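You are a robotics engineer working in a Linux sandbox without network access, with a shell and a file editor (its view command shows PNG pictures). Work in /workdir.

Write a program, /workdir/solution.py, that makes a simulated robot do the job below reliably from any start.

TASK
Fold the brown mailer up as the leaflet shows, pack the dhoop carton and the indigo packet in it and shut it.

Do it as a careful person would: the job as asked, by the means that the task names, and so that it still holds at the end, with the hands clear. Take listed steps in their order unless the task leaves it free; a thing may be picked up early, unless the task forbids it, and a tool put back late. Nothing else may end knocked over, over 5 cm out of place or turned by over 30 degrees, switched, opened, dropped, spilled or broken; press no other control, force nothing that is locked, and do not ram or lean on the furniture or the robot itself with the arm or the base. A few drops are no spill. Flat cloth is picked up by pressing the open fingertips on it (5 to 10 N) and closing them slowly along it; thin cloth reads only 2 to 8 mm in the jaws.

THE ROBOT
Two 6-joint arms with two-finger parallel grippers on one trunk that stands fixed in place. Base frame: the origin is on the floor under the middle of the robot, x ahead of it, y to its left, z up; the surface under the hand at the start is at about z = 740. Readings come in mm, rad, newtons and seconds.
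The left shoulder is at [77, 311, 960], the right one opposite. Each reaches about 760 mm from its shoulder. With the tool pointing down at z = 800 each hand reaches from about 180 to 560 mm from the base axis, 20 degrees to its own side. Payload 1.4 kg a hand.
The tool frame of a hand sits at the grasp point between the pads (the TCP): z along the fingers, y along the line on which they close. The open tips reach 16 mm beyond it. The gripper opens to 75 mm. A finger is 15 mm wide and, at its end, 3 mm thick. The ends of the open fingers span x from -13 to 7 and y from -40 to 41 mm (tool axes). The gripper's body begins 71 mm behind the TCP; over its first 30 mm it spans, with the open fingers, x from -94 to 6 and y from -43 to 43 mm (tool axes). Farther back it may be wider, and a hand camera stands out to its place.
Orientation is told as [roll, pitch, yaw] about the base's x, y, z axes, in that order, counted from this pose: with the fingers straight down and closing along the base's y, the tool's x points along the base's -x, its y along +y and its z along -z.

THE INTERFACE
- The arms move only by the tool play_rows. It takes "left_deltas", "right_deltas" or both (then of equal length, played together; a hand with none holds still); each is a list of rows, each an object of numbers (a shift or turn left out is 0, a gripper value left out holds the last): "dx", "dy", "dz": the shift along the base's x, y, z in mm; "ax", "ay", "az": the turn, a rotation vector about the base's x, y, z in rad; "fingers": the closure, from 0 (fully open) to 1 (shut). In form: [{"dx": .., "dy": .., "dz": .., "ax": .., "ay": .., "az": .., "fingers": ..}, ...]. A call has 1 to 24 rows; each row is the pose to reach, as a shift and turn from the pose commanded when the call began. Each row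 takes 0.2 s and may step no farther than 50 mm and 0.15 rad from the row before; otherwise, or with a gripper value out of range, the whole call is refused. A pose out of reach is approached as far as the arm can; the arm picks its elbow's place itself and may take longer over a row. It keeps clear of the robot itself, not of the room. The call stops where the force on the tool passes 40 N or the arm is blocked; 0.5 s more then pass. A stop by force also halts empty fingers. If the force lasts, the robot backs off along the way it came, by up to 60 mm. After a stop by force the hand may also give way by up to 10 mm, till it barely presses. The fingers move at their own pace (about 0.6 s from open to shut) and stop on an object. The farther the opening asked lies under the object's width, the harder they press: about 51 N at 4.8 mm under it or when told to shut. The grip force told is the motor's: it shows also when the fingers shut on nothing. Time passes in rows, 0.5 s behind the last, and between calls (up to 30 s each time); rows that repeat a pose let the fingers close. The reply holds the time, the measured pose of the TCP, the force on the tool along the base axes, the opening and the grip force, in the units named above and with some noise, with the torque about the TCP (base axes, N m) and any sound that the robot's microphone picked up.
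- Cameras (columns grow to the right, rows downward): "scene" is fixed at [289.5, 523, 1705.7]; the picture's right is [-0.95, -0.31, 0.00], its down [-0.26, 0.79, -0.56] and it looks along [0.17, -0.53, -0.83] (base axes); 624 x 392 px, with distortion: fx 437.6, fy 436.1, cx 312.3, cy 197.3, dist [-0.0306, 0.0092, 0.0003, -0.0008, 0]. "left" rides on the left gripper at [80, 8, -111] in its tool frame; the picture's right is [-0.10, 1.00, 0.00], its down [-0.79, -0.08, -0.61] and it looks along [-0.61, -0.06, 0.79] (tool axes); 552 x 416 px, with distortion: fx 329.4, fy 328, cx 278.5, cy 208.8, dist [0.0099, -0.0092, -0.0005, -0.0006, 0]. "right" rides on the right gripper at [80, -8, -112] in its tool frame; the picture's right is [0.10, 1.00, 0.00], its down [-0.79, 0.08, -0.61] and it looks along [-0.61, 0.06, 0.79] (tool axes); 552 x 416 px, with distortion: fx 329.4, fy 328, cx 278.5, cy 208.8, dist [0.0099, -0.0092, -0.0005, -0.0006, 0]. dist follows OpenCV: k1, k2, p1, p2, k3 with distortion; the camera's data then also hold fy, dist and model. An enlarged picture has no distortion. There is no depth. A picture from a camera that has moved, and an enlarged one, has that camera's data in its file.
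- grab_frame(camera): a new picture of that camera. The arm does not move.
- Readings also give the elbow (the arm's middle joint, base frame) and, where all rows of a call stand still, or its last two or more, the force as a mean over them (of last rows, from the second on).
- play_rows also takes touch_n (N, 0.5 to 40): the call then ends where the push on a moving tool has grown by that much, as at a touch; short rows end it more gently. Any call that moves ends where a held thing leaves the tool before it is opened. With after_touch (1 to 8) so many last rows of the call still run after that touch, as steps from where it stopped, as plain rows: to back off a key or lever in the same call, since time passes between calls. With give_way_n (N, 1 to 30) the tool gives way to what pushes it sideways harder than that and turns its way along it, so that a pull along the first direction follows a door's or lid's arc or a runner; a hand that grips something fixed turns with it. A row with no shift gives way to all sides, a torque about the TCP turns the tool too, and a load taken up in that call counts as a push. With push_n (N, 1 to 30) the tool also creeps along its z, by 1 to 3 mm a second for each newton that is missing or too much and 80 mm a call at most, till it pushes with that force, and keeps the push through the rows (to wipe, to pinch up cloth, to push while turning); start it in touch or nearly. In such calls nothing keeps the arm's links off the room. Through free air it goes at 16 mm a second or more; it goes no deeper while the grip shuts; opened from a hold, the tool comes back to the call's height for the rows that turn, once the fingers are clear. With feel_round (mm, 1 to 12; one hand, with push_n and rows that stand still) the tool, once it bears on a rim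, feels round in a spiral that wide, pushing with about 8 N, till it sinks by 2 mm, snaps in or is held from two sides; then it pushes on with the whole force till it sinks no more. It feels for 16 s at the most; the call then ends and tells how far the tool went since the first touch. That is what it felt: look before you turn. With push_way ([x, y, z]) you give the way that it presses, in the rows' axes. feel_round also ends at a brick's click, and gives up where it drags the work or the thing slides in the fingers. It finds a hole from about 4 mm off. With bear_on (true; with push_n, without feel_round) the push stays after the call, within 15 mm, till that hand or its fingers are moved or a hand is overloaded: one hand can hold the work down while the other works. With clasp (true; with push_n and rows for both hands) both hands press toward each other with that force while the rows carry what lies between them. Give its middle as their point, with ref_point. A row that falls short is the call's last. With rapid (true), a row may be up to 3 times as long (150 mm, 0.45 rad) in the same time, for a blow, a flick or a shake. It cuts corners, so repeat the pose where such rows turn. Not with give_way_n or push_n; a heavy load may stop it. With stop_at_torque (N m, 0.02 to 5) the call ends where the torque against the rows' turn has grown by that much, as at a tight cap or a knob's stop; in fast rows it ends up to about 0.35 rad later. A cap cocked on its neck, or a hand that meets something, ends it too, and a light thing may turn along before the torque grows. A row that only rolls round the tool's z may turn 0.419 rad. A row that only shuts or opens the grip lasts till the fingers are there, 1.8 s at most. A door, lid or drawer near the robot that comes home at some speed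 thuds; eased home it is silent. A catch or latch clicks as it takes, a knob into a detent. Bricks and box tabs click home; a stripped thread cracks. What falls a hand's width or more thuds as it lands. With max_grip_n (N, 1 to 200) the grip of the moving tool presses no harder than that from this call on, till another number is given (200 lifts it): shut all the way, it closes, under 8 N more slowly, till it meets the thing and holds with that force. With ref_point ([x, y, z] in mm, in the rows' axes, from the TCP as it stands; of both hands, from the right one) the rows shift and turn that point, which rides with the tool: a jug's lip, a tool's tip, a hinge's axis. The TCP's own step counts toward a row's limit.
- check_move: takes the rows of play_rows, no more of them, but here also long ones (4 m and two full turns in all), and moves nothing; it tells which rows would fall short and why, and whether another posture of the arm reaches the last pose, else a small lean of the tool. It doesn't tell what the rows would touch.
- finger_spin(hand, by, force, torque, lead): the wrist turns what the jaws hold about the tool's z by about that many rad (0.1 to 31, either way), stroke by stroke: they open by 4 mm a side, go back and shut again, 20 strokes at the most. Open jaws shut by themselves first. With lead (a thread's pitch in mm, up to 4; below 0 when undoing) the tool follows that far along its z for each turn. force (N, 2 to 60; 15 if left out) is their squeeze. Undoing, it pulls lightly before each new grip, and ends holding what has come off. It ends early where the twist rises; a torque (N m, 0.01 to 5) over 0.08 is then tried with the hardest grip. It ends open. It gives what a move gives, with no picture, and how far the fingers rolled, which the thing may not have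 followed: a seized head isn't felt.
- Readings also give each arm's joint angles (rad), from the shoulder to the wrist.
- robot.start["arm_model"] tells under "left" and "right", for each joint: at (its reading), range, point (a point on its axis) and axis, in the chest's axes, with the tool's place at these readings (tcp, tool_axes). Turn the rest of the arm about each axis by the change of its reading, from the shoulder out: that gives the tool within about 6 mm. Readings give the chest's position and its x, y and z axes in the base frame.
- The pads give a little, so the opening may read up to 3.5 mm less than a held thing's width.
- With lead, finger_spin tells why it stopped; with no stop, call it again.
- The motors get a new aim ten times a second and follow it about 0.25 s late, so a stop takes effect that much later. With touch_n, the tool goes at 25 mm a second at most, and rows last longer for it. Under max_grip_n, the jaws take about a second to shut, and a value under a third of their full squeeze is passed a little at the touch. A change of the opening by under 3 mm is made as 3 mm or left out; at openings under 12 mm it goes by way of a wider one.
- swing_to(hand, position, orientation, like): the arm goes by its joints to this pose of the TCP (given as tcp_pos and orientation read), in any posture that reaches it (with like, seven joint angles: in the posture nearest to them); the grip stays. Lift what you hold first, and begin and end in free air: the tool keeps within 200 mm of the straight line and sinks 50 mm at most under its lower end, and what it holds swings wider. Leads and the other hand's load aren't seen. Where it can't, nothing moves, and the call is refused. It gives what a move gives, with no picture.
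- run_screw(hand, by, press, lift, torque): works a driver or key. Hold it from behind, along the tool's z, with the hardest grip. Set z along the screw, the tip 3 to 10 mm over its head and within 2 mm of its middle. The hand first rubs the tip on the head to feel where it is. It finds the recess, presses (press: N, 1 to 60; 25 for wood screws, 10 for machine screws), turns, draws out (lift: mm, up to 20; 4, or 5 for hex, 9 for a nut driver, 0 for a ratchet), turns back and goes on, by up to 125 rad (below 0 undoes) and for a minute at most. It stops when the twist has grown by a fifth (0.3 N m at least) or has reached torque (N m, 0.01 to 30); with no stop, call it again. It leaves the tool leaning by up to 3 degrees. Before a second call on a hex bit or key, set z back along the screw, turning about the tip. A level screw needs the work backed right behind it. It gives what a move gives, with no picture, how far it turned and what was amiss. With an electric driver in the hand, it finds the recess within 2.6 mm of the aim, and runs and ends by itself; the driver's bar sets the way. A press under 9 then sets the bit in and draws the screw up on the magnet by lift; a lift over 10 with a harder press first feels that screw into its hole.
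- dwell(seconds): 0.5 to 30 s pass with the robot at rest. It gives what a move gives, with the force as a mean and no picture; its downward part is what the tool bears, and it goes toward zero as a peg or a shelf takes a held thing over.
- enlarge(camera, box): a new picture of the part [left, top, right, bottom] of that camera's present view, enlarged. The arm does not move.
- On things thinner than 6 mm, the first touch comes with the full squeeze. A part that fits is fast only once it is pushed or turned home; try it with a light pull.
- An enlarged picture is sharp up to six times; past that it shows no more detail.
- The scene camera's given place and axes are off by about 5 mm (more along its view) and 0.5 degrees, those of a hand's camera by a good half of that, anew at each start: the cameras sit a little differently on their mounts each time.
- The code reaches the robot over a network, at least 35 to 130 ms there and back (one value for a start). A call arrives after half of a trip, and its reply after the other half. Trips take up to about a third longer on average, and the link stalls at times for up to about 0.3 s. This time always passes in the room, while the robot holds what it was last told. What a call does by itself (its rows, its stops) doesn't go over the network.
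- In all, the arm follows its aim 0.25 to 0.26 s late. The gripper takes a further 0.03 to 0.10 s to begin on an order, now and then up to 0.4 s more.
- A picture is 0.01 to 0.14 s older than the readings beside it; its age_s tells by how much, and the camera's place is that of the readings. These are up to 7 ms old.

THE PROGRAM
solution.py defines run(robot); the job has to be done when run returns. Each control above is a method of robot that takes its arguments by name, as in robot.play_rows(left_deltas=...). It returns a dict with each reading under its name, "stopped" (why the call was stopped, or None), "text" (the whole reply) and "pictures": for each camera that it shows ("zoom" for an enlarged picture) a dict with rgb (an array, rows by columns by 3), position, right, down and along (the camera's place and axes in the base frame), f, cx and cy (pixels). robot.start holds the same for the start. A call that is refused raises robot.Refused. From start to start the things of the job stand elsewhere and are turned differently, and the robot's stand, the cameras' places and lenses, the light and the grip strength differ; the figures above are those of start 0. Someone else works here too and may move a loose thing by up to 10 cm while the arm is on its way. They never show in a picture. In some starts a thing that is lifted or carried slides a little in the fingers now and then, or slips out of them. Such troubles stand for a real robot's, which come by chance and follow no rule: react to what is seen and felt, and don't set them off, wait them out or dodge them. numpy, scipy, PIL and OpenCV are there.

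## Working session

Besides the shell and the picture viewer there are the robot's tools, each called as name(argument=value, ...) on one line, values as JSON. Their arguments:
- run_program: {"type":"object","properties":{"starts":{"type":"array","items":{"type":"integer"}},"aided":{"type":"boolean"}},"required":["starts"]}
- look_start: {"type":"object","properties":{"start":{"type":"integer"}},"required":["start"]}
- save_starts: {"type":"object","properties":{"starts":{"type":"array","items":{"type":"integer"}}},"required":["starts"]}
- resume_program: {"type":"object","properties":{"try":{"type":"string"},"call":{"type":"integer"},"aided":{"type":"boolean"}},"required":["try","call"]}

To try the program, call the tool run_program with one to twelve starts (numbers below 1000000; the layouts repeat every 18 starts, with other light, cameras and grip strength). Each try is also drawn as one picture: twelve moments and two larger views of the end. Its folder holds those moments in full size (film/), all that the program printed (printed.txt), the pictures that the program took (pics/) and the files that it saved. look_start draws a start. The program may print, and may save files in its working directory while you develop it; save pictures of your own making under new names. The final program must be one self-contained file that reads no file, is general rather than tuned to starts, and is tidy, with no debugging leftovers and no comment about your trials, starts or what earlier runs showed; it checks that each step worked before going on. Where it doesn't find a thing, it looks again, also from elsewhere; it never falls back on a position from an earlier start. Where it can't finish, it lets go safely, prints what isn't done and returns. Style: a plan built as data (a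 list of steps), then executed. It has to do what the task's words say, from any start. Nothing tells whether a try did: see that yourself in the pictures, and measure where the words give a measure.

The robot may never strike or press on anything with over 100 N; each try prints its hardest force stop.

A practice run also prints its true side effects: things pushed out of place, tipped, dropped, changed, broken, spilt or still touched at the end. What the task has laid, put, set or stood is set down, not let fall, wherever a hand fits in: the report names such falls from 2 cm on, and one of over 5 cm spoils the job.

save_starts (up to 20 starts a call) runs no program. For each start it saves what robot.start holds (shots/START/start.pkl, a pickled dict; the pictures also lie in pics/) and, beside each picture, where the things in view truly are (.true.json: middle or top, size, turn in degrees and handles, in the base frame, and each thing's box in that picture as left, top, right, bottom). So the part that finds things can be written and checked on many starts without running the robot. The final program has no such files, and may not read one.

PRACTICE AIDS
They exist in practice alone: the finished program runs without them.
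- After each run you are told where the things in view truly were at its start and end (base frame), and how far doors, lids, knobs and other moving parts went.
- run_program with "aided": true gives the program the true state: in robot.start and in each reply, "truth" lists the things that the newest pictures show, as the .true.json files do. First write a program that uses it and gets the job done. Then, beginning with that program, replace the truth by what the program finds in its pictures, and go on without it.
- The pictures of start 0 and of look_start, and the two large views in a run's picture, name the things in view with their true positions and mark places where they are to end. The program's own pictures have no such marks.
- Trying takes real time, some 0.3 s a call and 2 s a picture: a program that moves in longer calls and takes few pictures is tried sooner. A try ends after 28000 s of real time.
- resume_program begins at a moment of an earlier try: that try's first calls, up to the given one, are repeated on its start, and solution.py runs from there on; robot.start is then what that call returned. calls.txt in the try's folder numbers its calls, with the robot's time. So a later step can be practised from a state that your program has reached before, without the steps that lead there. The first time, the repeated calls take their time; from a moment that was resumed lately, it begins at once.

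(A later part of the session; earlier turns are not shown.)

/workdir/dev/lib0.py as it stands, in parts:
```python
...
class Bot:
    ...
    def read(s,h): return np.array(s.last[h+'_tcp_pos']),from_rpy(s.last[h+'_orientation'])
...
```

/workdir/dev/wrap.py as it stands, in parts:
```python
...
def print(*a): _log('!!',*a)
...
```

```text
truly, at the end (base frame, mm): brown mailer middle [399.0, -48.0, 741.0], turned -90.0 degrees; dhoop carton middle [481.0, 218.0, 749.0], turned -109.0 degrees; brown mailer inside top [403.0, -48.0, 743.0], turned -90.0 degrees; indigo packet middle [533.0, -332.0, 751.0], turned 0.0 degrees; brown mailer right front ear middle [363.0, -139.0, 776.0], turned to 86.8 degrees (shut 90.0, open 0.0); brown mailer left front ear middle [364.0, 44.0, 776.0], turned to 85.9 degrees (shut 90.0, open 0.0); brown mailer right back ear middle [437.0, -140.0, 777.0], turned to 86.4 degrees (shut 90.0, open 0.0); brown mailer right lid wing middle [510.0, -155.0, 840.0], turned to -1.4 degrees (shut 90.0, open 0.0); brown mailer front wall middle [339.0, -48.0, 773.0], turned to 82.8 degrees (shut 90.0, open 0.0); brown mailer right outer wall middle [399.0, -174.0, 742.0], turned to 0.0 degrees (shut 90.0, open 0.0); brown mailer right inner wall middle [399.0, -239.0, 760.0], turned to 32.6 degrees (shut 90.0, open 0.0); brown mailer lid middle [510.0, -49.0, 841.0], turned to -39.4 degrees (shut 90.0, open 0.0); brown mailer left back ear middle [437.0, 43.0, 777.0], turned to 86.3 degrees (shut 90.0, open 0.0); brown mailer right wall top middle [399.0, -210.0, 742.0], turned to 2.5 degrees (shut 90.0, open 0.0); brown mailer back wall middle [462.0, -48.0, 774.0], turned to 79.4 degrees (shut 90.0, open 0.0); brown mailer left outer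 wall middle [400.0, 78.0, 742.0], turned to 0.0 degrees (shut 90.0, open 0.0)
truly, parts that move: brown mailer left back ear turns from 90 (shut) to 0 (open) degrees: 0 at the start, -18.4 to 145.2 on the way, 86.3 at the end; brown mailer left wall top turns from 90 (shut) to 0 (open) degrees: 0 at the start, 0 to 10.9 on the way, 2 at the end; brown mailer left lid wing turns from 90 (shut) to 0 (open) degrees: 0 at the start, -5.4 to 0.2 on the way, -1.3 at the end; brown mailer left inner wall turns from 90 (shut) to 0 (open) degrees: 0 at the start, 0 to 63.7 on the way, 33.5 at the end; brown mailer left outer wall turns from 90 (shut) to 0 (open) degrees: -0 at the start, -4.7 to 3.7 on the way, 0 at the end; brown mailer back wall turns from 90 (shut) to 0 (open) degrees: -0 at the start, -0 to 144.4 on the way, 79.4 at the end; brown mailer lid turns from 90 (shut) to 0 (open) degrees: -0 at the start, -73.8 to 0.4 on the way, -39.4 at the end; brown mailer left front ear turns from 90 (shut) to 0 (open) degrees: -0 at the start, -6.1 to 144.6 on the way, 85.9 at the end
```

```bash
cd /workdir && tail -30 runs/142_start162/log.txt; ls src; python3 - <<'E'
import ast,glob,collections
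d=collections.defaultdict(list)
for f in sorted(glob.glob('src/[a-z]_*.py')):
    t=ast.parse(open(f).read())
    for n in t.body:
        if isinstance(n,(ast.FunctionDef,ast.ClassDef)): d[n.name].append(f)
        elif isinstance(n,ast.Assign):
            for tg in n.targets:
                for x in ast.walk(tg):
                    if isinstance(x,ast.Name): d[x.id].append(f)
for k,v in d.items():
    if len(v)>1: print(k,v)
E
```

```text
 look 195 fold_ear q0.82 n509 err[-0.5 -2.5 -0.1] 393,-13,-0 y4.1 p0 r0 F=82 B=79 L=-38 lfe=86 lbe=87 lt=7(-7) li=58(+9) rbe=86
== fold in the right front ear call 195 t=395 real 663
   spy wait 394,-14,1 y4.4 p0 r0 F=86 B=79 lfe=86 lbe=87 lo=-2 lt=8 li=58 rfe=145 rbe=86 ri=33
 look 207 fold_ear q0.85 n581 err[-0.1 -1.0 -0.1] 394,-14,-0 y4.2 p-0 r-0 F=82 B=79 L=-38 lfe=86 lbe=87 lt=7(-7) li=57(+10) rfe=87 rbe=86
== fold the left side wall call 207 t=427 real 728
 look 212 fold_side/hold_walls_upright q0.84 n757 err[1.1 -0.7 -0.3] 393,-17,-0 y4.5 p-0 r-0 F=82 L=-38 lfe=86 lbe=87 li=34(+8) rfe=87 rbe=86 ri=33
 look 223 fold_side/hold_walls_upright q0.43 n156 err[-0.7 -1.2 -0.3] 394,-17,-0 y4.0 p0 r0 F=83(-72) B=80(-68) L=-38(-5) lfe=86(+5) lbe=87 li=34(+4) rfe=88 rbe=88(-3) ri=33
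 look 229 fold_side/hold_walls_upright q0.86 n759 err[1.3 -0.3 -0.2] 394,-17,-0 y4.0 p0 r0 F=83 L=-38(-4) lfe=86 lbe=87(-4) li=34(+8) rfe=87 rbe=86 ri=33
 look 237 fold_side/hold_walls_upright q0.49 n149 err[-0.6 -1.0 -0.2] 395,-17,-0 y3.0 p-0 r-0 F=84(-72) B=82(-71) L=-39(-11) lfe=86 lbe=86(-3) rfe=87 rbe=88(-3) ri=33
 look 243 fold_side/hold_walls_upright q0.84 n696 err[1.5 0.3 -0.2] 395,-17,-1 y3.0 p0 r0 F=83 L=-39(-10) lfe=86 lbe=86(-3) li=34(+8) rfe=87 rbe=86 ri=33(+3)
 look 252 fold_side/hold_walls_upright q0.40 n123 err[-0.4 -0.6 -0.2] 396,-16,-0 y2.5 p-0 r-0 F=84(-73) B=82(-71) L=-39(-12) lfe=86(+6) lbe=86(-3) rfe=88 rbe=88(-3) ri=33
 look 258 fold_side/hold_walls_upright q0.83 n734 err[1.1 0.7 -0.3] 396,-17,-0 y2.7 p0 r0 F=83 L=-39(-11) lfe=86 lbe=86(-3) li=34(+8) rfe=87 rbe=86 ri=32(+3)
 look 266 fold_side/hold_walls_upright q0.43 n127 err[-0.8 -0.2 -0.3] 398,-16,-0 y1.8 p0 r-0 F=84(-72) B=83(-71) L=-39(-11) lfe=86 lbe=86(-3) rfe=88 rbe=88(-4) ri=32(+3)
 look 272 fold_side/hold_walls_upright q0.85 n732 err[0.8 0.6 -0.2] 398,-16,-1 y1.8 p0 r-0 F=83 L=-39(-10) lfe=86 lbe=86(-3) li=34(+7) rfe=87 rbe=86 ri=32
 look 285 fold_side/hold_walls_upright q0.46 n161 err[-1.4 -0.7 -0.4] 399,-14,-0 y1.0 p-0 r0 F=83(-72) B=82(-68) L=-39(-14) lfe=86(+5) lbe=86(-3) rfe=87 rbe=87 ri=32
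!! fold the left side wall: the front and back walls do not stand upright
 look 296 take_stock q0.91 n840 err[1.1 1.0 -0.3] 399,-14,-0 y0.9 p0 r0 F=83 L=-39(-14) lfe=86 lbe=86(-3) lw=-1(+4) li=34 rfe=87 rbe=86 ri=32(-5)
 look 299 fold_side/hold_walls_upright q0.89 n730 err[0.9 1.3 -0.3] 399,-14,-0 y0.9 p0 r0 F=83 L=-39(-14) lfe=86 lbe=86(-3) lw=-1(+5) li=34 rfe=87 rbe=86 ri=32(-5)
 look 309 fold_side/hold_walls_upright FAILED err[0.7 0.8 -0.0] 399,-14,-0 y0.7 p0 r0 F=83 B=80 L=-39(-14) lfe=86 lbe=86(-3) rfe=88 rbe=88(-3) ri=32(-5)
!! fold the left side wall: the mailer is not to be made out
 look 317 take_stock q0.89 n737 err[1.5 1.1 -0.3] 399,-14,-0 y0.7 p0 r0 F=83 L=-39(-15) lfe=86 lbe=86 lw=-1(+6) li=34(-21) rfe=87 rbe=86 ri=32(-7)
 look 320 fold_side/hold_walls_upright q0.89 n760 err[1.4 1.3 -0.3] 399,-14,-0 y0.7 p0 r0 F=83 L=-39(-16) lfe=86 lbe=86 lw=-1(+6) li=34(-21) rfe=87 rbe=86 ri=32(-7)
 look 329 fold_side/hold_walls_upright FAILED err[1.0 0.8 0.0] 400,-14,-0 y0.5 p-0 r0 F=85 B=81 L=-39(-16) lfe=86 lbe=86 rfe=88 rbe=88(-3) rt=1(+4) ri=32(-7)
!! fold the left side wall: the mailer is not to be made out
 look 337 take_stock q0.91 n735 err[1.2 1.2 -0.3] 400,-14,-1 y0.4 p0 r0 F=83 L=-39(-16) lfe=86 lbe=86(-3) lw=-1(+6) li=34(-20) rfe=87 rbe=86 ri=32(-9)
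 look 340 fold_side/hold_walls_upright q0.90 n758 err[1.4 1.1 -0.3] 400,-14,-1 y0.4 p0 r0 F=83 L=-39(-16) lfe=86 lbe=86(-3) lw=-1(+6) li=34(-20) rfe=87 rbe=86 ri=32(-9)
 look 348 fold_side/hold_walls_upright FAILED err[0.3 0.5 0.2] 401,-13,-0 y-0.2 p0 r-0 F=84 B=82(-3) L=-39(-16) lfe=86 lbe=86(-3) rfe=88 rbe=89(-4) rt=1(+6) ri=32(-9)
!! fold the left side wall: the mailer is not to be made out
!! Not done: fold the left side wall; fold the right side wall; bring the mailer to the middle; pack the dhoop carton; pack the indigo packet; fold the tuck flap; fold the wings; shut the lid
end real 1106
a_geometry.py
b_arms.py
c_vision.py
d_calibration.py
e_items.py
f_job.py
g_survey.py
h_walls.py
i_sides.py
j_pack.py
k_lid.py
z_plan.py
UPRIGHT ['src/i_sides.py', 'src/k_lid.py']
```

```bash
cd /workdir && cat b && cat src/k_lid.py
```

```text
#!/usr/bin/env python3
"""./b [final] [runs/0xx:step words[@call]] [key=value ...] [+dev/x.py]  builds solution.py"""
import sys,glob,pickle,os,zlib,base64
os.chdir('/workdir'); src=''.join(open(f).read() for f in sorted(glob.glob('src/[a-z]_*.py'))).rstrip()+'\n'; opt={}; state=replay=None; extra=''
for a in sys.argv[1:]:
    if a[0]=='+': extra+=open(a[1:]).read()
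    elif '=' in a: k,v=a.split('=',1); opt[k]=int(v) if v.isdigit() else v
    elif ':' in a:
        a,_,at=a.partition('@'); d,n=a.split(':'); d=glob.glob(d+'*')[0]; state=[m for k,m in pickle.load(open(d+'/state.pkl','rb')).items() if n in k][0]; call=state['calls']
        if at:
            ev=[]; f=open(d+'/events.pkl','rb')
            while f.peek(1): ev.append(pickle.load(f))
            ev=[e for e in ev if call<e[0]<=int(at)]; call=ev[-1][0]; replay=base64.b64encode(zlib.compress(pickle.dumps(ev))).decode()
        print('resume',d,call,state['name'])
if 'final' not in sys.argv: src+=f'OPT={opt!r}\nSTATE={state!r}\nREPLAY={replay!r}\n'+open('dev/wrap.py').read()+extra
open('solution.py','w').write(src)
# ---------------------------------------------------------------------------------------------------
# Steps: the lid. Only a wing that is pinched flat gives a firm hold on it. As its crease would then
# set past square, such a pinch lasts for three or four seconds; in between the wing is held loosely.
# ---------------------------------------------------------------------------------------------------

UPRIGHT, RAISED, ENTERED = 12, 40, 67      # the lid's angle as the wings and the tuck flap are bent, and as that is in
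SNUG, LOOSE = 16, 22                       # openings that keep a wing short of flat
WING_SWEEP = ((0, 55, 1), (20, 55, 3.5), (45, 55, 3.5), (70, 55, 3), (95, 55, 3), (120, 52, 3))  # angle, opening, force
TUCKING = ((30, 95, 45, 2.5), (40, 118, 42, 5), (50, 128, 40, 7), (60, 128, 36, 7), (64, 122, 32, 6),
           (ENTERED + 1, 112, 28, 4))      # lid, tuck flap, the finger's distance from its crease, force


def on_lid(box, side, s, v, off=0):
    """The point `s` from the lid's crease and `v` to a side, `off` the lid toward its inside."""
    return box.point('lid', LID_U + s, SIDES[side] * v, HALF_CARD + off)


def along_lid(box, side, slant=74, skew=0):
    """The tool's turn in the plane of the lid, pointing in from a side; `skew` eases the wrist."""
    return box.axes('lid') @ pointing((-cos(slant), -sin(slant) * SIDES[side], -sin(skew)), -X)


def standing(box, angle):
    """The mailer with its lid at an angle from the table."""
    return box.but(lid=angle - box['back'])


def by_lid_edge(box, opening=0, down=0):
    """The left hand's grip across the crease of its flat wing."""
    return Aim(on_lid(box, 'left', 68, 84), along_lid(box, 'left'), opening, -down * Z)


def by_folded_wing(box, side, opening=0, down=0):
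    """One fingertip on a folded wing, and the other on the outside of the lid."""
    return Aim(on_lid(box, side, 58, 56, max(1.5, opening / 2 - HALF_CARD)), along_lid(box, side), opening,
               -down * Z, TIP * Z)


def behind_wing(box, side, angle, opening, force=0, gap=0):
    """The tip of the finger that is on the lid's inside, on the outside of a wing."""
    wing, turn = f'{side}_wing', along_lid(box, side)
    box = box.but(**{wing: angle})
    return Aim(box.point(wing, LID_U + 58, SIDES[side] * (WING_V + 35), -1 - gap), turn, opening,
               force * box.axes(wing)[:, 2], (0, np.sign(turn[:, 1] @ box.axes('lid')[:, 2]) * (opening / 2 + 1), TIP))


def behind_flap(box, lid, flap, reach=47, force=0, gap=0):
    """The right fingertips on the outside of the tuck flap, `reach` from its crease."""
    box = box.but(lid=lid, flap=flap)
    ahead = np.interp(lid + min(flap, 115), (40, 150, 175), (15, 45, 60))
    return Aim(box.point('flap', FLAP_U + reach, 10, HALF_CARD - 5 - gap),
               box.ground[:3, :3] @ hand_turn('right', 25, ahead), 0, force * box.axes('flap')[:, 2], TIP * Z)


def on_top(box, lid, s, force=0, gap=0):
    """The right fingertips on the outside of the lid."""
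    box = box.but(lid=lid)
    return Aim(on_lid(box, 'right', s, 5, -2 - gap), box.ground[:3, :3] @ hand_turn('right', 15, 15), 0,
               force * (box.axes('lid')[:, 2] - Z) / 2, TIP * Z)


def aside(box, side, aim):
    """An aim drawn back from the lid."""
    return replace(aim.backed(55), turn=along_lid(box, side, skew=10))


def against(holder, aim, share=1):
    """The aim of a holding hand that takes up the push of another."""
    return holder.pushing(holder.force - share * aim.force, aim.point)


def way_to_lid(box, side):
    """Two aims: high up at the mailer's side, and beside its lid."""
    box = standing(box, max(88, box['back'] + box['lid']))
    return [over(box, (10, 250 * SIDES[side], 240), hand_turn(side, 35, 10)),
            Aim(on_lid(box, side, 90, 205), along_lid(box, side, 62, 10), 60)]


def come_beside_lid(job, sides):
    for stage, rest in enumerate((0, 2)):
        job.hands.travel({side: way_to_lid(job.box, side)[stage] for side in sides}, rest)


def come_behind_flap(job):
    box = job.box
    aim = partial(behind_flap, box, box['lid'], box['flap'])
    job.hands.travel({'right': aim(70, gap=35).shifted(-100 * Y)}, rest=0)
    job.hands.move({'right': [aim(gap=25), aim(gap=8)]}, rest=2)
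    job.hands.insist('right', aim(gap=8))


def bring_to_middle(job):
    hold_wall(job, 'left')
    job.carry(way_between(job.box, placed(job, 395, y=0))[1:], down=1, step=12)
    lift_off(job, 'left')
    job.look_over()


def in_the_middle(job):
    return lies_at(job.box, placed(job, 395, y=0), 21)


def raise_lid(job):
    """The left hand grips the lid, stands it up, and takes the mailer by it to where both hands reach it well."""
    job.look_over()
    if job.box['lid'] < 0 and not in_the_middle(job):
        bring_to_middle(job)
    come_beside_lid(job, ['left'])
    hands, box = job.hands, job.box
    angle = box['back'] + box['lid']
    meeting = by_lid_edge(standing(box, angle + 3), 60)
    hands.move({'left': [aside(standing(box, max(angle, 82)), 'left', meeting.backed(17)),
                         replace(meeting, turn=along_lid(standing(box, max(angle, 72)), 'left', skew=4))]})
    angles = np.linspace(max(angle, 64), box['back'] + RAISED, 6)
    hands.move({'left': [by_lid_edge(standing(box, angles[0]))]}, rest=3)
    hands.check_grip(['left'])
    way = [standing(box, each) for each in angles[1:]]
    way += way_between(way[-1], placed(job, 450, y=0, lid=RAISED))[2:]
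    ready = over(way[-1], (-20, -230, 220), hand_turn('right', 35, 10), contact=TIP * Z)
    hands.move({'left': [by_lid_edge(each, down=1.5) for each in way], 'right': [ready] * len(way)}, step=25)
    job.box = way[-1]
    job.note_hold('left')
    job.look_over(sides=['right'], flap=20, lid=5)


def fold_flap(job):
    """The right hand bends the tuck flap past square, while the left holds the lid."""
    raise_lid(job)
    come_behind_flap(job)
    hands, box = job.hands, job.box
    holder = replace(hands.here('left', 0), force=-2 * Z)
    hold = np.linalg.inv(box.frame('lid')) @ holder.pose
    lid, flap, force = box['lid'], box['flap'], 3.5
    for _ in range(20):
        aim = behind_flap(box, lid, flap + 14, 47 - flap / 25, force)
        hands.move({'right': [aim], 'left': [against(holder, aim)]}, step=12)
        s, _, off = apply(hold @ np.linalg.inv(hands.tool('left')) @ hands.tool('right'), TIP * Z)
        before, flap = flap, np.degrees(np.arctan2(off - HALF_CARD, s - FLAP_U)) + 6
        force = min(force + 1, 8) if flap < before + 5 else 3.5
        if flap > 103:
            break
    else:
        raise Trouble('the tuck flap does not bend')
    easing = [behind_flap(box, lid, *each) for each in ((85, 47), (55, 47), (55, 55, 0, 30))]
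    hands.move({'right': easing, 'left': [holder] * 3}, step=20)
    job.look_over(box.but(flap=58), sides=['right'], flap=15, lid=5)


def into_loose_hold(box, side):
    """Two aims: the fingertips work their way well onto a wing that is nearly folded, and ease off."""
    snug = by_folded_wing(box, side, SNUG)
    return [replace(snug, force=2.5 * snug.turn[:, 2]), by_folded_wing(box, side, LOOSE)]


def sweep_wings(job, sides, firm=None, then=None):
    """Sweeps wings over. For a single one, the other hand takes a `firm` hold and `then` a lighter one."""
    hands, box = job.hands, job.box
    first = max(0, min(box[f'{side}_wing'] for side in sides) - 5)
    behind = {side: behind_wing(box, side, first, 55, gap=15) for side in sides}
    hands.move({side: [aside(box, side, aim), aim] for side, aim in behind.items()})
    sweeps = {side: [behind_wing(box, side, *each) for each in WING_SWEEP if each[0] >= first]
              + into_loose_hold(box, side) for side in sides}
    if firm:
        sweeps[OTHER[sides[0]]] = [against(firm, aim, 0.8) for aim in sweeps[sides[0]][:-1]] + [then]
    hands.move(sweeps, step=16)
    job.box = box.but(**{f'{side}_wing': 143 for side in sides})


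def crease_wings(job):
    """The left hand holds the lid while the right folds its wing; then they change parts."""
    if 'left' not in job.holds:
        raise_lid(job)
    hands, box = job.hands, job.box.but(lid=UPRIGHT)
    hands.move({'left': [by_lid_edge(box.but(lid=lid), down=1) for lid in (UPRIGHT + 14, UPRIGHT)]}, step=20)
    job.box = box
    come_beside_lid(job, ['right'])
    sweep_wings(job, ['right'], by_lid_edge(box, down=0.5), by_lid_edge(box))
    hands.move({'left': [by_lid_edge(box, AJAR)]}, rest=2)
    hands.move({'left': [aside(box, 'left', by_lid_edge(box, AJAR).backed(35))]})
    sweep_wings(job, ['left'], by_folded_wing(box, 'right'), by_folded_wing(box, 'right', LOOSE))


def retake_wings(job):
    """Both hands pinch wings that have been creased before, and stand the lid up by them."""
    job.look_over()
    come_beside_lid(job, SIDES)
    sweep_wings(job, list(SIDES))
    hands, way = job.hands, [job.box, placed(job, 450, y=0, lid=0)]
    hands.move({side: [by_folded_wing(box, side, down=1) for box in way] for side in SIDES}, step=12)
    hands.check_grip(SIDES, 3.2, 10)
    job.box = way[-1].but(lid=UPRIGHT)
    hands.move({side: [by_folded_wing(job.box, side, LOOSE)] for side in SIDES}, step=12)


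def fold_wings(job):
    """Folds the wings in. The left hand stays on its wing."""
    if job.box['left_wing'] > 45:
        retake_wings(job)
    else:
        crease_wings(job)
    job.note_hold('left')
    leaving = [by_folded_wing(job.box, 'right', opening) for opening in (35, 48, 61, WIDEST)]
    job.hands.move({'right': leaving}, step=9)
    job.hands.move({'right': [leaving[-1].backed(60)] + way_to_lid(job.box, 'right')[::-1]}, step=25, rest=0)
    job.look_over(job.box.but(right_wing=93), sides=['right'], flap=15, right_wing=15, left_wing=15)


def wings_folded(job):
    return min(job.box['left_wing'], job.box['right_wing']) > 78


def off_wing(box, opening, force=(0, 0, 0)):
    """The left hand on its wing, tilted so that its lower finger clears the side wall."""
    aim = by_folded_wing(box, 'left', opening)
    return replace(aim, turn=about(box.ground[:3, 0], 12) @ aim.turn, force=force)


def tuck_flap_in(job):
    """The left hand brings the lid down by its wing, while the right presses the tuck flap against the wings."""
    if 'left' not in job.holds:
        fold_wings(job)
    come_behind_flap(job)
    hands, box = job.hands, job.box
    path = [(box['lid'] + 6, box['flap'], 47, 1)] + [each for each in TUCKING if each[0] > box['lid'] + 10]
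    pushes = [behind_flap(box, *each) for each in path]
    holds = [against(by_folded_wing(box.but(lid=each[0]), 'left', down=2), aim) for each, aim in zip(path, pushes)]
    entered = box.but(lid=ENTERED, flap=101, left_wing=155)
    hands.move({'right': pushes + [behind_flap(box, ENTERED + 1, 100, 28, gap=15)],
                'left': holds + [off_wing(entered.but(lid=ENTERED + 1), SNUG, -2 * Z)]}, step=20)
    hands.move({'right': [behind_flap(box, ENTERED + 1, 100, -65, gap=35)]}, step=12)
    job.look_over(entered, sides=['right'], others=[entered.but(flap=60), entered.but(lid=58)])


def flap_is_in(job):
    return job.box['flap'] > 85 and job.box['lid'] > ENTERED - 5


def leave_wing(job):
    hands, box = job.hands, job.box
    del job.holds['left']
    hands.move({'left': [hands.here('left')]}, step=10)
    clear = over(box, (0, 220, 150), hand_turn('left', 50, 20), contact=TIP * Z)
    hands.move({'left': [hands.here('left', 22).backed(70), clear]}, step=12)


def shut_lid(job):
    """Once the tuck flap is in, the right hand takes the lid over and presses it home."""
    if not flap_is_in(job):
        tuck_flap_in(job)
    if not flap_is_in(job):
        raise Trouble('the tuck flap did not go in')
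    hands, box, lid = job.hands, job.box, job.box['lid']
    hands.travel({'right': on_top(box, lid, 26, gap=50)}, rest=0)
    hands.move({'right': [on_top(box, lid, 26, gap=12)]}, step=15, rest=0)
    hands.move({'right': [on_top(box, lid, 26, 7)]}, step=6)
    if 'left' in job.holds:
        leave_wing(job)
    for lid, force in ((75, 11), (83, 15), (90, 20)):
        hands.move({'right': [on_top(box, lid, 26, force)]}, step=6)
    hands.move({'right': [on_top(box, 90, 26, gap=25), on_top(box, 90, 92, gap=25)]}, step=20, rest=0)
    hands.move({'right': [on_top(box, 90, 92), on_top(box, 90, 92, 10)]}, step=6, rest=3)
    hands.move({'right': [on_top(box, 90, 92, gap=5), on_top(box, 90, 92, gap=80)]}, step=20)
    shut = box.but(lid=90, flap=90, left_wing=94, right_wing=94)
    job.look_over(shut, others=[shut.but(lid=70, flap=100), shut.but(lid=54, flap=60), shut.but(lid=35, flap=60)])
```

```bash
cd /workdir && sed -i 's/\bUPRIGHT\b/STOOD_UP/g' src/k_lid.py && grep -n "STOOD_UP" src/*.py && python3 - <<'E'
s=open('b').read()
if 'dupcheck' not in s:
    s=s.replace("if 'final' not in sys.argv: src+=","""import ast,collections  # dupcheck
_n=collections.Counter()
for n in ast.parse(src).body:
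    if isinstance(n,(ast.FunctionDef,ast.ClassDef)): _n[n.name]+=1
    elif isinstance(n,ast.Assign): _n.update(x.id for t in n.targets for x in ast.walk(t) if isinstance(x,ast.Name))
assert max(_n.values())==1,[k for k,v in _n.items() if v>1]
if 'final' not in sys.argv: src+=""")
    open('b','w').write(s)
E
./b spy=2 in=wings moves=1 && awk 'length>120' src/*.py | head; cat src/z_plan.py; diff -rq src keep/src_133
```

```text
src/k_lid.py:6:STOOD_UP, RAISED, ENTERED = 12, 40, 67      # the lid's angle as the wings and the tuck flap are bent, and as that is in
src/k_lid.py:173:    hands, box = job.hands, job.box.but(lid=STOOD_UP)
src/k_lid.py:174:    hands.move({'left': [by_lid_edge(box.but(lid=lid), down=1) for lid in (STOOD_UP + 14, STOOD_UP)]}, step=20)
src/k_lid.py:191:    job.box = way[-1].but(lid=STOOD_UP)
# ---------------------------------------------------------------------------------------------------
# The plan
# ---------------------------------------------------------------------------------------------------

ATTEMPTS = 4


@dataclass
class Step:
    name: str
    act: Callable
    done: Callable
    halfway: tuple = ()      # folds with which a failed attempt may leave the mailer


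def folded(crease, least):
    return lambda job: job.box[crease] > least


def latched(side):
    return lambda job: side in job.latched


def rocked():
    return [dict(back=30)] + [dict(back=angle, pitch=angle) for angle in (24, 28, 32)]


def half_rolled(side):
    return [dict(zip((f'{side}_outer', f'{side}_top', f'{side}_inner'), folds))
            for folds in ((40, 0, 34), (50, 35, 70), (50, 55, 40), (68, 35, 75), (88, 65, 112))]


def half_shut(left, right, stages=((-15, 0), (18, 0), (18, 60))):
    return [dict(lid=lid, flap=flap, left_wing=left, right_wing=right) for lid, flap in stages]


def cleared(item):
    return lambda job: item in job.cleared


def packed(item):
    return lambda job: item in job.packed


PLAN = [
    Step('find the blank', calibrate, lambda job: job.room is not None),
    *(Step(f'see that the {item.name} is out of the way', partial(clear_the_way, item=item), cleared(item))
      for item in (DHOOP, INDIGO)),
    Step('raise the side flaps', raise_side_flaps, side_flaps_raised),
    Step('bring the blank to the work place', bring_to_place, at_work_place),
    Step('crease the back wall', crease_back_wall, folded('back', 20), rocked()),
    Step('fold up the front wall', fold_front_wall, folded('front', 72), rocked()),
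    Step('fold up the back wall', fold_back_wall, back_wall_folded,
         [dict(back=30, lid=0), dict(back=30, lid=45), dict(back=55, lid=0)]),
    *(Step(f'fold in the {side} {wall} ear', partial(fold_ear, side=side, wall=wall), folded(f'{side}_{wall}_ear', 76))
      for side in SIDES for wall in ('back', 'front')),
    *(Step(f'fold the {side} side wall', partial(fold_side, side=side), latched(side), half_rolled(side))
      for side in SIDES),
    Step('bring the mailer to the middle', bring_to_middle, in_the_middle),
    *(Step(f'pack the {item.name}', partial(pack, item=item), packed(item)) for item in (DHOOP, INDIGO)),
    Step('fold the tuck flap', fold_flap, folded('flap', 40), half_shut(0, 0)),
    Step('fold the wings', fold_wings, wings_folded, half_shut(0, 0) + half_shut(0, 80) + half_shut(80, 93)),
    Step('shut the lid', shut_lid, folded('lid', 81), half_shut(94, 94, ((18, 60), (35, 60), (54, 60), (70, 100)))),
]


def let_go(job):
    """Sets down what is carried. Then each hand, a holding one last, is eased, opened and drawn back and up."""
    hands, holding = job.hands, list(job.holds)
    job.holds.clear()
    with suppress(*job.mishaps):
        put_back(job)
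    for side in [side for side in SIDES if side not in holding] + holding[::-1]:
        with suppress(*job.mishaps):
            hands.release(side, min(WIDEST, max(hands.opening(side) + 8, 24)))
        for _ in range(2):
            here = hands.here(side)
            if here.point[2] < TABLE + 165:
                with suppress(*job.mishaps):
                    hands.move({side: [here.backed(70), here.backed(70).shifted(100 * Z)]}, step=20)


def take_stock(job, step):
    let_go(job)
    if job.room is not None:
        box = job.box.but(pitch=0)
        job.look_over(box, others=[box.but(**folds) for folds in step.halfway], x=25, y=25, yaw=10,
                      **dict.fromkeys(CREASES, 20))


def carry_out(job, step):
    for job.attempt in range(ATTEMPTS):
        try:
            if job.attempt:
                take_stock(job, step)
            if not step.done(job):
                step.act(job)
            if step.done(job):
                return True
            print(f'{step.name}: it did not work')
        except job.mishaps as trouble:
            print(f'{step.name}: {trouble}')
    return False


def run(robot):
    job = Job(robot)
    for index, step in enumerate(PLAN):
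        if not carry_out(job, step):
            let_go(job)
            print('Not done:', '; '.join(each.name for each in PLAN[index:]))
            break
Files src/k_lid.py and keep/src_133/k_lid.py differ
Files src/z_plan.py and keep/src_133/z_plan.py differ
```

run_program(starts=[174,175,176,177,178,179,180,181,182,183,184,185], aided=true)

```text
start 174: the program ran to its end; ended at 841 s after 436 calls; force stops 0; side effects: none; picture: runs/143_start174/film.png
truly, at the start (base frame, mm): brown mailer middle [395.0, 157.0, 741.0], turned -59.0 degrees; dhoop carton middle [453.0, 440.0, 749.0], turned -148.0 degrees; brown mailer inside top [398.0, 159.0, 743.0], turned -59.0 degrees; indigo packet middle [617.0, -163.0, 751.0], turned -72.0 degrees; brown mailer left inner wall middle [293.0, 326.0, 741.0], turned to 0.0 degrees (shut 90.0, open 0.0); brown mailer left wall top middle [311.0, 296.0, 741.0], turned to 0.0 degrees (shut 90.0, open 0.0); yellow t-shirt middle [444.0, -760.0, 742.0], its own corners (two of the hem, then the upper outer ends) [[239.0, -911.0, 742.0], [240.0, -610.0, 743.0], [546.0, -530.0, 743.0], [546.0, -991.0, 743.0]], the middle of its top edge [625.0, -760.0, 742.0], 100% lying open; brown mailer left back ear middle [410.0, 301.0, 741.0], turned to 0.0 degrees (shut 90.0, open 0.0); brown mailer left outer wall middle [330.0, 265.0, 741.0], turned to -0.0 degrees (shut 90.0, open 0.0); brown mailer left lid wing middle [491.0, 339.0, 741.0], turned to 0.0 degrees (shut 90.0, open 0.0); brown mailer left front ear middle [260.0, 211.0, 741.0], turned to -0.0 degrees (shut 90.0, open 0.0)
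truly, at the end (base frame, mm): brown mailer middle [434.0, -16.0, 741.0], turned -89.0 degrees; brown mailer right wall top middle [435.0, -106.0, 807.0], turned to 88.6 degrees (shut 90.0, open 0.0); brown mailer left wall top middle [432.0, 74.0, 807.0], turned to 88.7 degrees (shut 90.0, open 0.0); brown mailer right lid wing middle [436.0, -96.0, 780.0], turned to 93.8 degrees (shut 90.0, open 0.0); brown mailer left lid wing middle [434.0, 63.0, 780.0], turned to 96.1 degrees (shut 90.0, open 0.0); brown mailer lid middle [434.0, -16.0, 804.0], turned to 91.3 degrees (shut 90.0, open 0.0); brown mailer right front ear middle [403.0, -107.0, 773.0], turned to 89.5 degrees (shut 90.0, open 0.0); brown mailer right inner wall middle [435.0, -102.0, 775.0], turned to 90.8 degrees (shut 90.0, open 0.0); brown mailer right outer wall middle [435.0, -110.0, 774.0], turned to 89.6 degrees (shut 90.0, open 0.0); brown mailer left front ear middle [401.0, 74.0, 773.0], turned to 89.5 degrees (shut 90.0, open 0.0); brown mailer left inner wall middle [432.0, 70.0, 775.0], turned to 90.7 degrees (shut 90.0, open 0.0); brown mailer left outer wall middle [432.0, 77.0, 774.0], turned to 89.6 degrees (shut 90.0, open 0.0); brown mailer front wall middle [377.0, -17.0, 774.0], turned to 89.3 degrees (shut 90.0, open 0.0); brown mailer tuck flap middle [380.0, -17.0, 773.0], turned to 88.3 degrees (shut 90.0, open 0.0); brown mailer back wall middle [490.0, -15.0, 774.0], turned to 91.1 degrees (shut 90.0, open 0.0); mailer leaflet middle [785.0, 109.0, 873.0], turned -91.0 degrees
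truly, parts that move: brown mailer left inner wall turns from 90 (shut) to 0 (open) degrees: 0 at the start, 0 to 104 on the way, 90.7 at the end; brown mailer left wall top turns from 90 (shut) to 0 (open) degrees: 0 at the start, -1 to 98 on the way, 88.7 at the end; brown mailer left back ear turns from 90 (shut) to 0 (open) degrees: 0 at the start, -13.3 to 145.2 on the way, 89.5 at the end; brown mailer left outer wall turns from 90 (shut) to 0 (open) degrees: -0 at the start, -5.4 to 90.4 on the way, 89.6 at the end; brown mailer left lid wing turns from 90 (shut) to 0 (open) degrees: 0 at the start, -3.4 to 143.3 on the way, 96.1 at the end; brown mailer left front ear turns from 90 (shut) to 0 (open) degrees: -0 at the start, -6.3 to 145 on the way, 89.5 at the end; brown mailer front wall turns from 90 (shut) to 0 (open) degrees: 0 at the start, -1.1 to 139.1 on the way, 89.3 at the end; brown mailer right front ear turns from 90 (shut) to 0 (open) degrees: -0 at the start, -6.3 to 145 on the way, 89.5 at the end

start 175: the program ran to its end; ended at 788 s after 426 calls; force stops 0; side effects: none; picture: runs/143_start175/film.png
truly, at the start (base frame, mm): brown mailer middle [398.0, 63.0, 741.0], turned -79.0 degrees; dhoop carton middle [610.0, 297.0, 749.0], turned -57.0 degrees; brown mailer inside top [402.0, 63.0, 743.0], turned -79.0 degrees; indigo packet middle [539.0, -246.0, 751.0], turned -125.0 degrees; brown mailer left inner wall middle [360.0, 256.0, 741.0], turned to 0.0 degrees (shut 90.0, open 0.0); yellow t-shirt middle [494.0, -760.0, 742.0], its own corners (two of the hem, then the upper outer ends) [[289.0, -911.0, 742.0], [290.0, -610.0, 743.0], [596.0, -530.0, 743.0], [596.0, -991.0, 743.0]], the middle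 of its top edge [675.0, -760.0, 742.0], 100% lying open; brown mailer left wall top middle [367.0, 221.0, 741.0], turned to 0.0 degrees (shut 90.0, open 0.0); brown mailer left outer wall middle [374.0, 186.0, 741.0], turned to -0.0 degrees (shut 90.0, open 0.0); brown mailer right inner wall middle [437.0, -131.0, 741.0], turned to 0.0 degrees (shut 90.0, open 0.0); brown mailer left back ear middle [462.0, 193.0, 741.0], turned to 0.0 degrees (shut 90.0, open 0.0); brown mailer left front ear middle [290.0, 158.0, 741.0], turned to -0.0 degrees (shut 90.0, open 0.0)
truly, at the end (base frame, mm): brown mailer middle [437.0, -4.0, 741.0], turned -90.0 degrees; brown mailer left wall top middle [437.0, 86.0, 807.0], turned to 87.9 degrees (shut 90.0, open 0.0); brown mailer right wall top middle [437.0, -94.0, 807.0], turned to 89.0 degrees (shut 90.0, open 0.0); brown mailer left lid wing middle [438.0, 76.0, 780.0], turned to 95.9 degrees (shut 90.0, open 0.0); brown mailer right lid wing middle [438.0, -84.0, 780.0], turned to 94.2 degrees (shut 90.0, open 0.0); brown mailer left front ear middle [405.0, 86.0, 773.0], turned to 89.5 degrees (shut 90.0, open 0.0); brown mailer left inner wall middle [437.0, 83.0, 775.0], turned to 91.5 degrees (shut 90.0, open 0.0); brown mailer left outer wall middle [437.0, 90.0, 774.0], turned to 89.6 degrees (shut 90.0, open 0.0); brown mailer lid middle [437.0, -4.0, 804.0], turned to 91.3 degrees (shut 90.0, open 0.0); brown mailer right front ear middle [405.0, -94.0, 773.0], turned to 89.5 degrees (shut 90.0, open 0.0); brown mailer right inner wall middle [437.0, -90.0, 775.0], turned to 90.3 degrees (shut 90.0, open 0.0); brown mailer right outer wall middle [437.0, -97.0, 774.0], turned to 89.6 degrees (shut 90.0, open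 0.0); brown mailer front wall middle [380.0, -4.0, 774.0], turned to 89.2 degrees (shut 90.0, open 0.0); brown mailer tuck flap middle [383.0, -4.0, 773.0], turned to 88.3 degrees (shut 90.0, open 0.0); brown mailer back wall middle [493.0, -4.0, 774.0], turned to 91.1 degrees (shut 90.0, open 0.0); mailer leaflet middle [820.0, 130.0, 873.0], turned -85.0 degrees
truly, parts that move: brown mailer left inner wall turns from 90 (shut) to 0 (open) degrees: 0 at the start, 0 to 110 on the way, 91.5 at the end; brown mailer left wall top turns from 90 (shut) to 0 (open) degrees: 0 at the start, -0.3 to 97.6 on the way, 87.9 at the end; brown mailer left outer wall turns from 90 (shut) to 0 (open) degrees: -0 at the start, -4.6 to 90.5 on the way, 89.6 at the end; brown mailer right inner wall turns from 90 (shut) to 0 (open) degrees: 0 at the start, 0 to 108.8 on the way, 90.3 at the end; brown mailer left back ear turns from 90 (shut) to 0 (open) degrees: 0 at the start, -13.2 to 145.1 on the way, 89.5 at the end; brown mailer left front ear turns from 90 (shut) to 0 (open) degrees: -0 at the start, -6.7 to 144.8 on the way, 89.5 at the end; brown mailer front wall turns from 90 (shut) to 0 (open) degrees: 0 at the start, -1.1 to 139.4 on the way, 89.2 at the end; brown mailer back wall turns from 90 (shut) to 0 (open) degrees: -0 at the start, -0 to 142.5 on the way, 91.1 at the end

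start 176: the program ran to its end; ended at 778 s after 422 calls; force stops 0; side effects: none; picture: runs/143_start176/film.png
truly, at the start (base frame, mm): brown mailer middle [315.0, 0.0, 741.0], turned -69.0 degrees; dhoop carton middle [534.0, 259.0, 749.0], turned -6.0 degrees; brown mailer inside top [319.0, 1.0, 743.0], turned -69.0 degrees; indigo packet middle [491.0, -297.0, 751.0], turned -77.0 degrees; yellow t-shirt middle [444.0, -810.0, 742.0], its own corners (two of the hem, then the upper outer ends) [[239.0, -961.0, 742.0], [240.0, -660.0, 743.0], [546.0, -580.0, 743.0], [546.0, -1041.0, 743.0]], the middle of its top edge [624.0, -810.0, 742.0], 100% lying open; brown mailer left inner wall middle [245.0, 184.0, 741.0], turned to 0.0 degrees (shut 90.0, open 0.0); brown mailer right inner wall middle [386.0, -184.0, 741.0], turned to 0.0 degrees (shut 90.0, open 0.0); brown mailer left lid wing middle [442.0, 162.0, 741.0], turned to 0.0 degrees (shut 90.0, open 0.0); brown mailer left wall top middle [257.0, 151.0, 741.0], turned to 0.0 degrees (shut 90.0, open 0.0); brown mailer left back ear middle [356.0, 139.0, 741.0], turned to 0.0 degrees (shut 90.0, open 0.0); brown mailer right wall top middle [373.0, -151.0, 741.0], turned to 0.0 degrees (shut 90.0, open 0.0)
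truly, at the end (base frame, mm): brown mailer middle [442.0, 13.0, 741.0], turned -79.0 degrees; brown mailer left wall top middle [425.0, 102.0, 807.0], turned to 88.1 degrees (shut 90.0, open 0.0); brown mailer right wall top middle [460.0, -75.0, 807.0], turned to 88.8 degrees (shut 90.0, open 0.0); brown mailer left lid wing middle [428.0, 91.0, 780.0], turned to 97.4 degrees (shut 90.0, open 0.0); brown mailer lid middle [443.0, 13.0, 804.0], turned to 91.3 degrees (shut 90.0, open 0.0); brown mailer right lid wing middle [459.0, -65.0, 780.0], turned to 93.7 degrees (shut 90.0, open 0.0); brown mailer right front ear middle [428.0, -81.0, 773.0], turned to 89.5 degrees (shut 90.0, open 0.0); brown mailer left outer wall middle [424.0, 105.0, 774.0], turned to 89.6 degrees (shut 90.0, open 0.0); brown mailer left inner wall middle [426.0, 98.0, 775.0], turned to 91.2 degrees (shut 90.0, open 0.0); brown mailer right inner wall middle [459.0, -72.0, 775.0], turned to 90.5 degrees (shut 90.0, open 0.0); brown mailer right outer wall middle [460.0, -79.0, 774.0], turned to 89.6 degrees (shut 90.0, open 0.0); brown mailer left front ear middle [394.0, 96.0, 773.0], turned to 89.5 degrees (shut 90.0, open 0.0); brown mailer front wall middle [386.0, 2.0, 774.0], turned to 89.2 degrees (shut 90.0, open 0.0); brown mailer tuck flap middle [389.0, 3.0, 773.0], turned to 88.4 degrees (shut 90.0, open 0.0); brown mailer back wall middle [497.0, 24.0, 774.0], turned to 91.2 degrees (shut 90.0, open 0.0); mailer leaflet middle [769.0, -29.0, 873.0], turned -89.0 degrees
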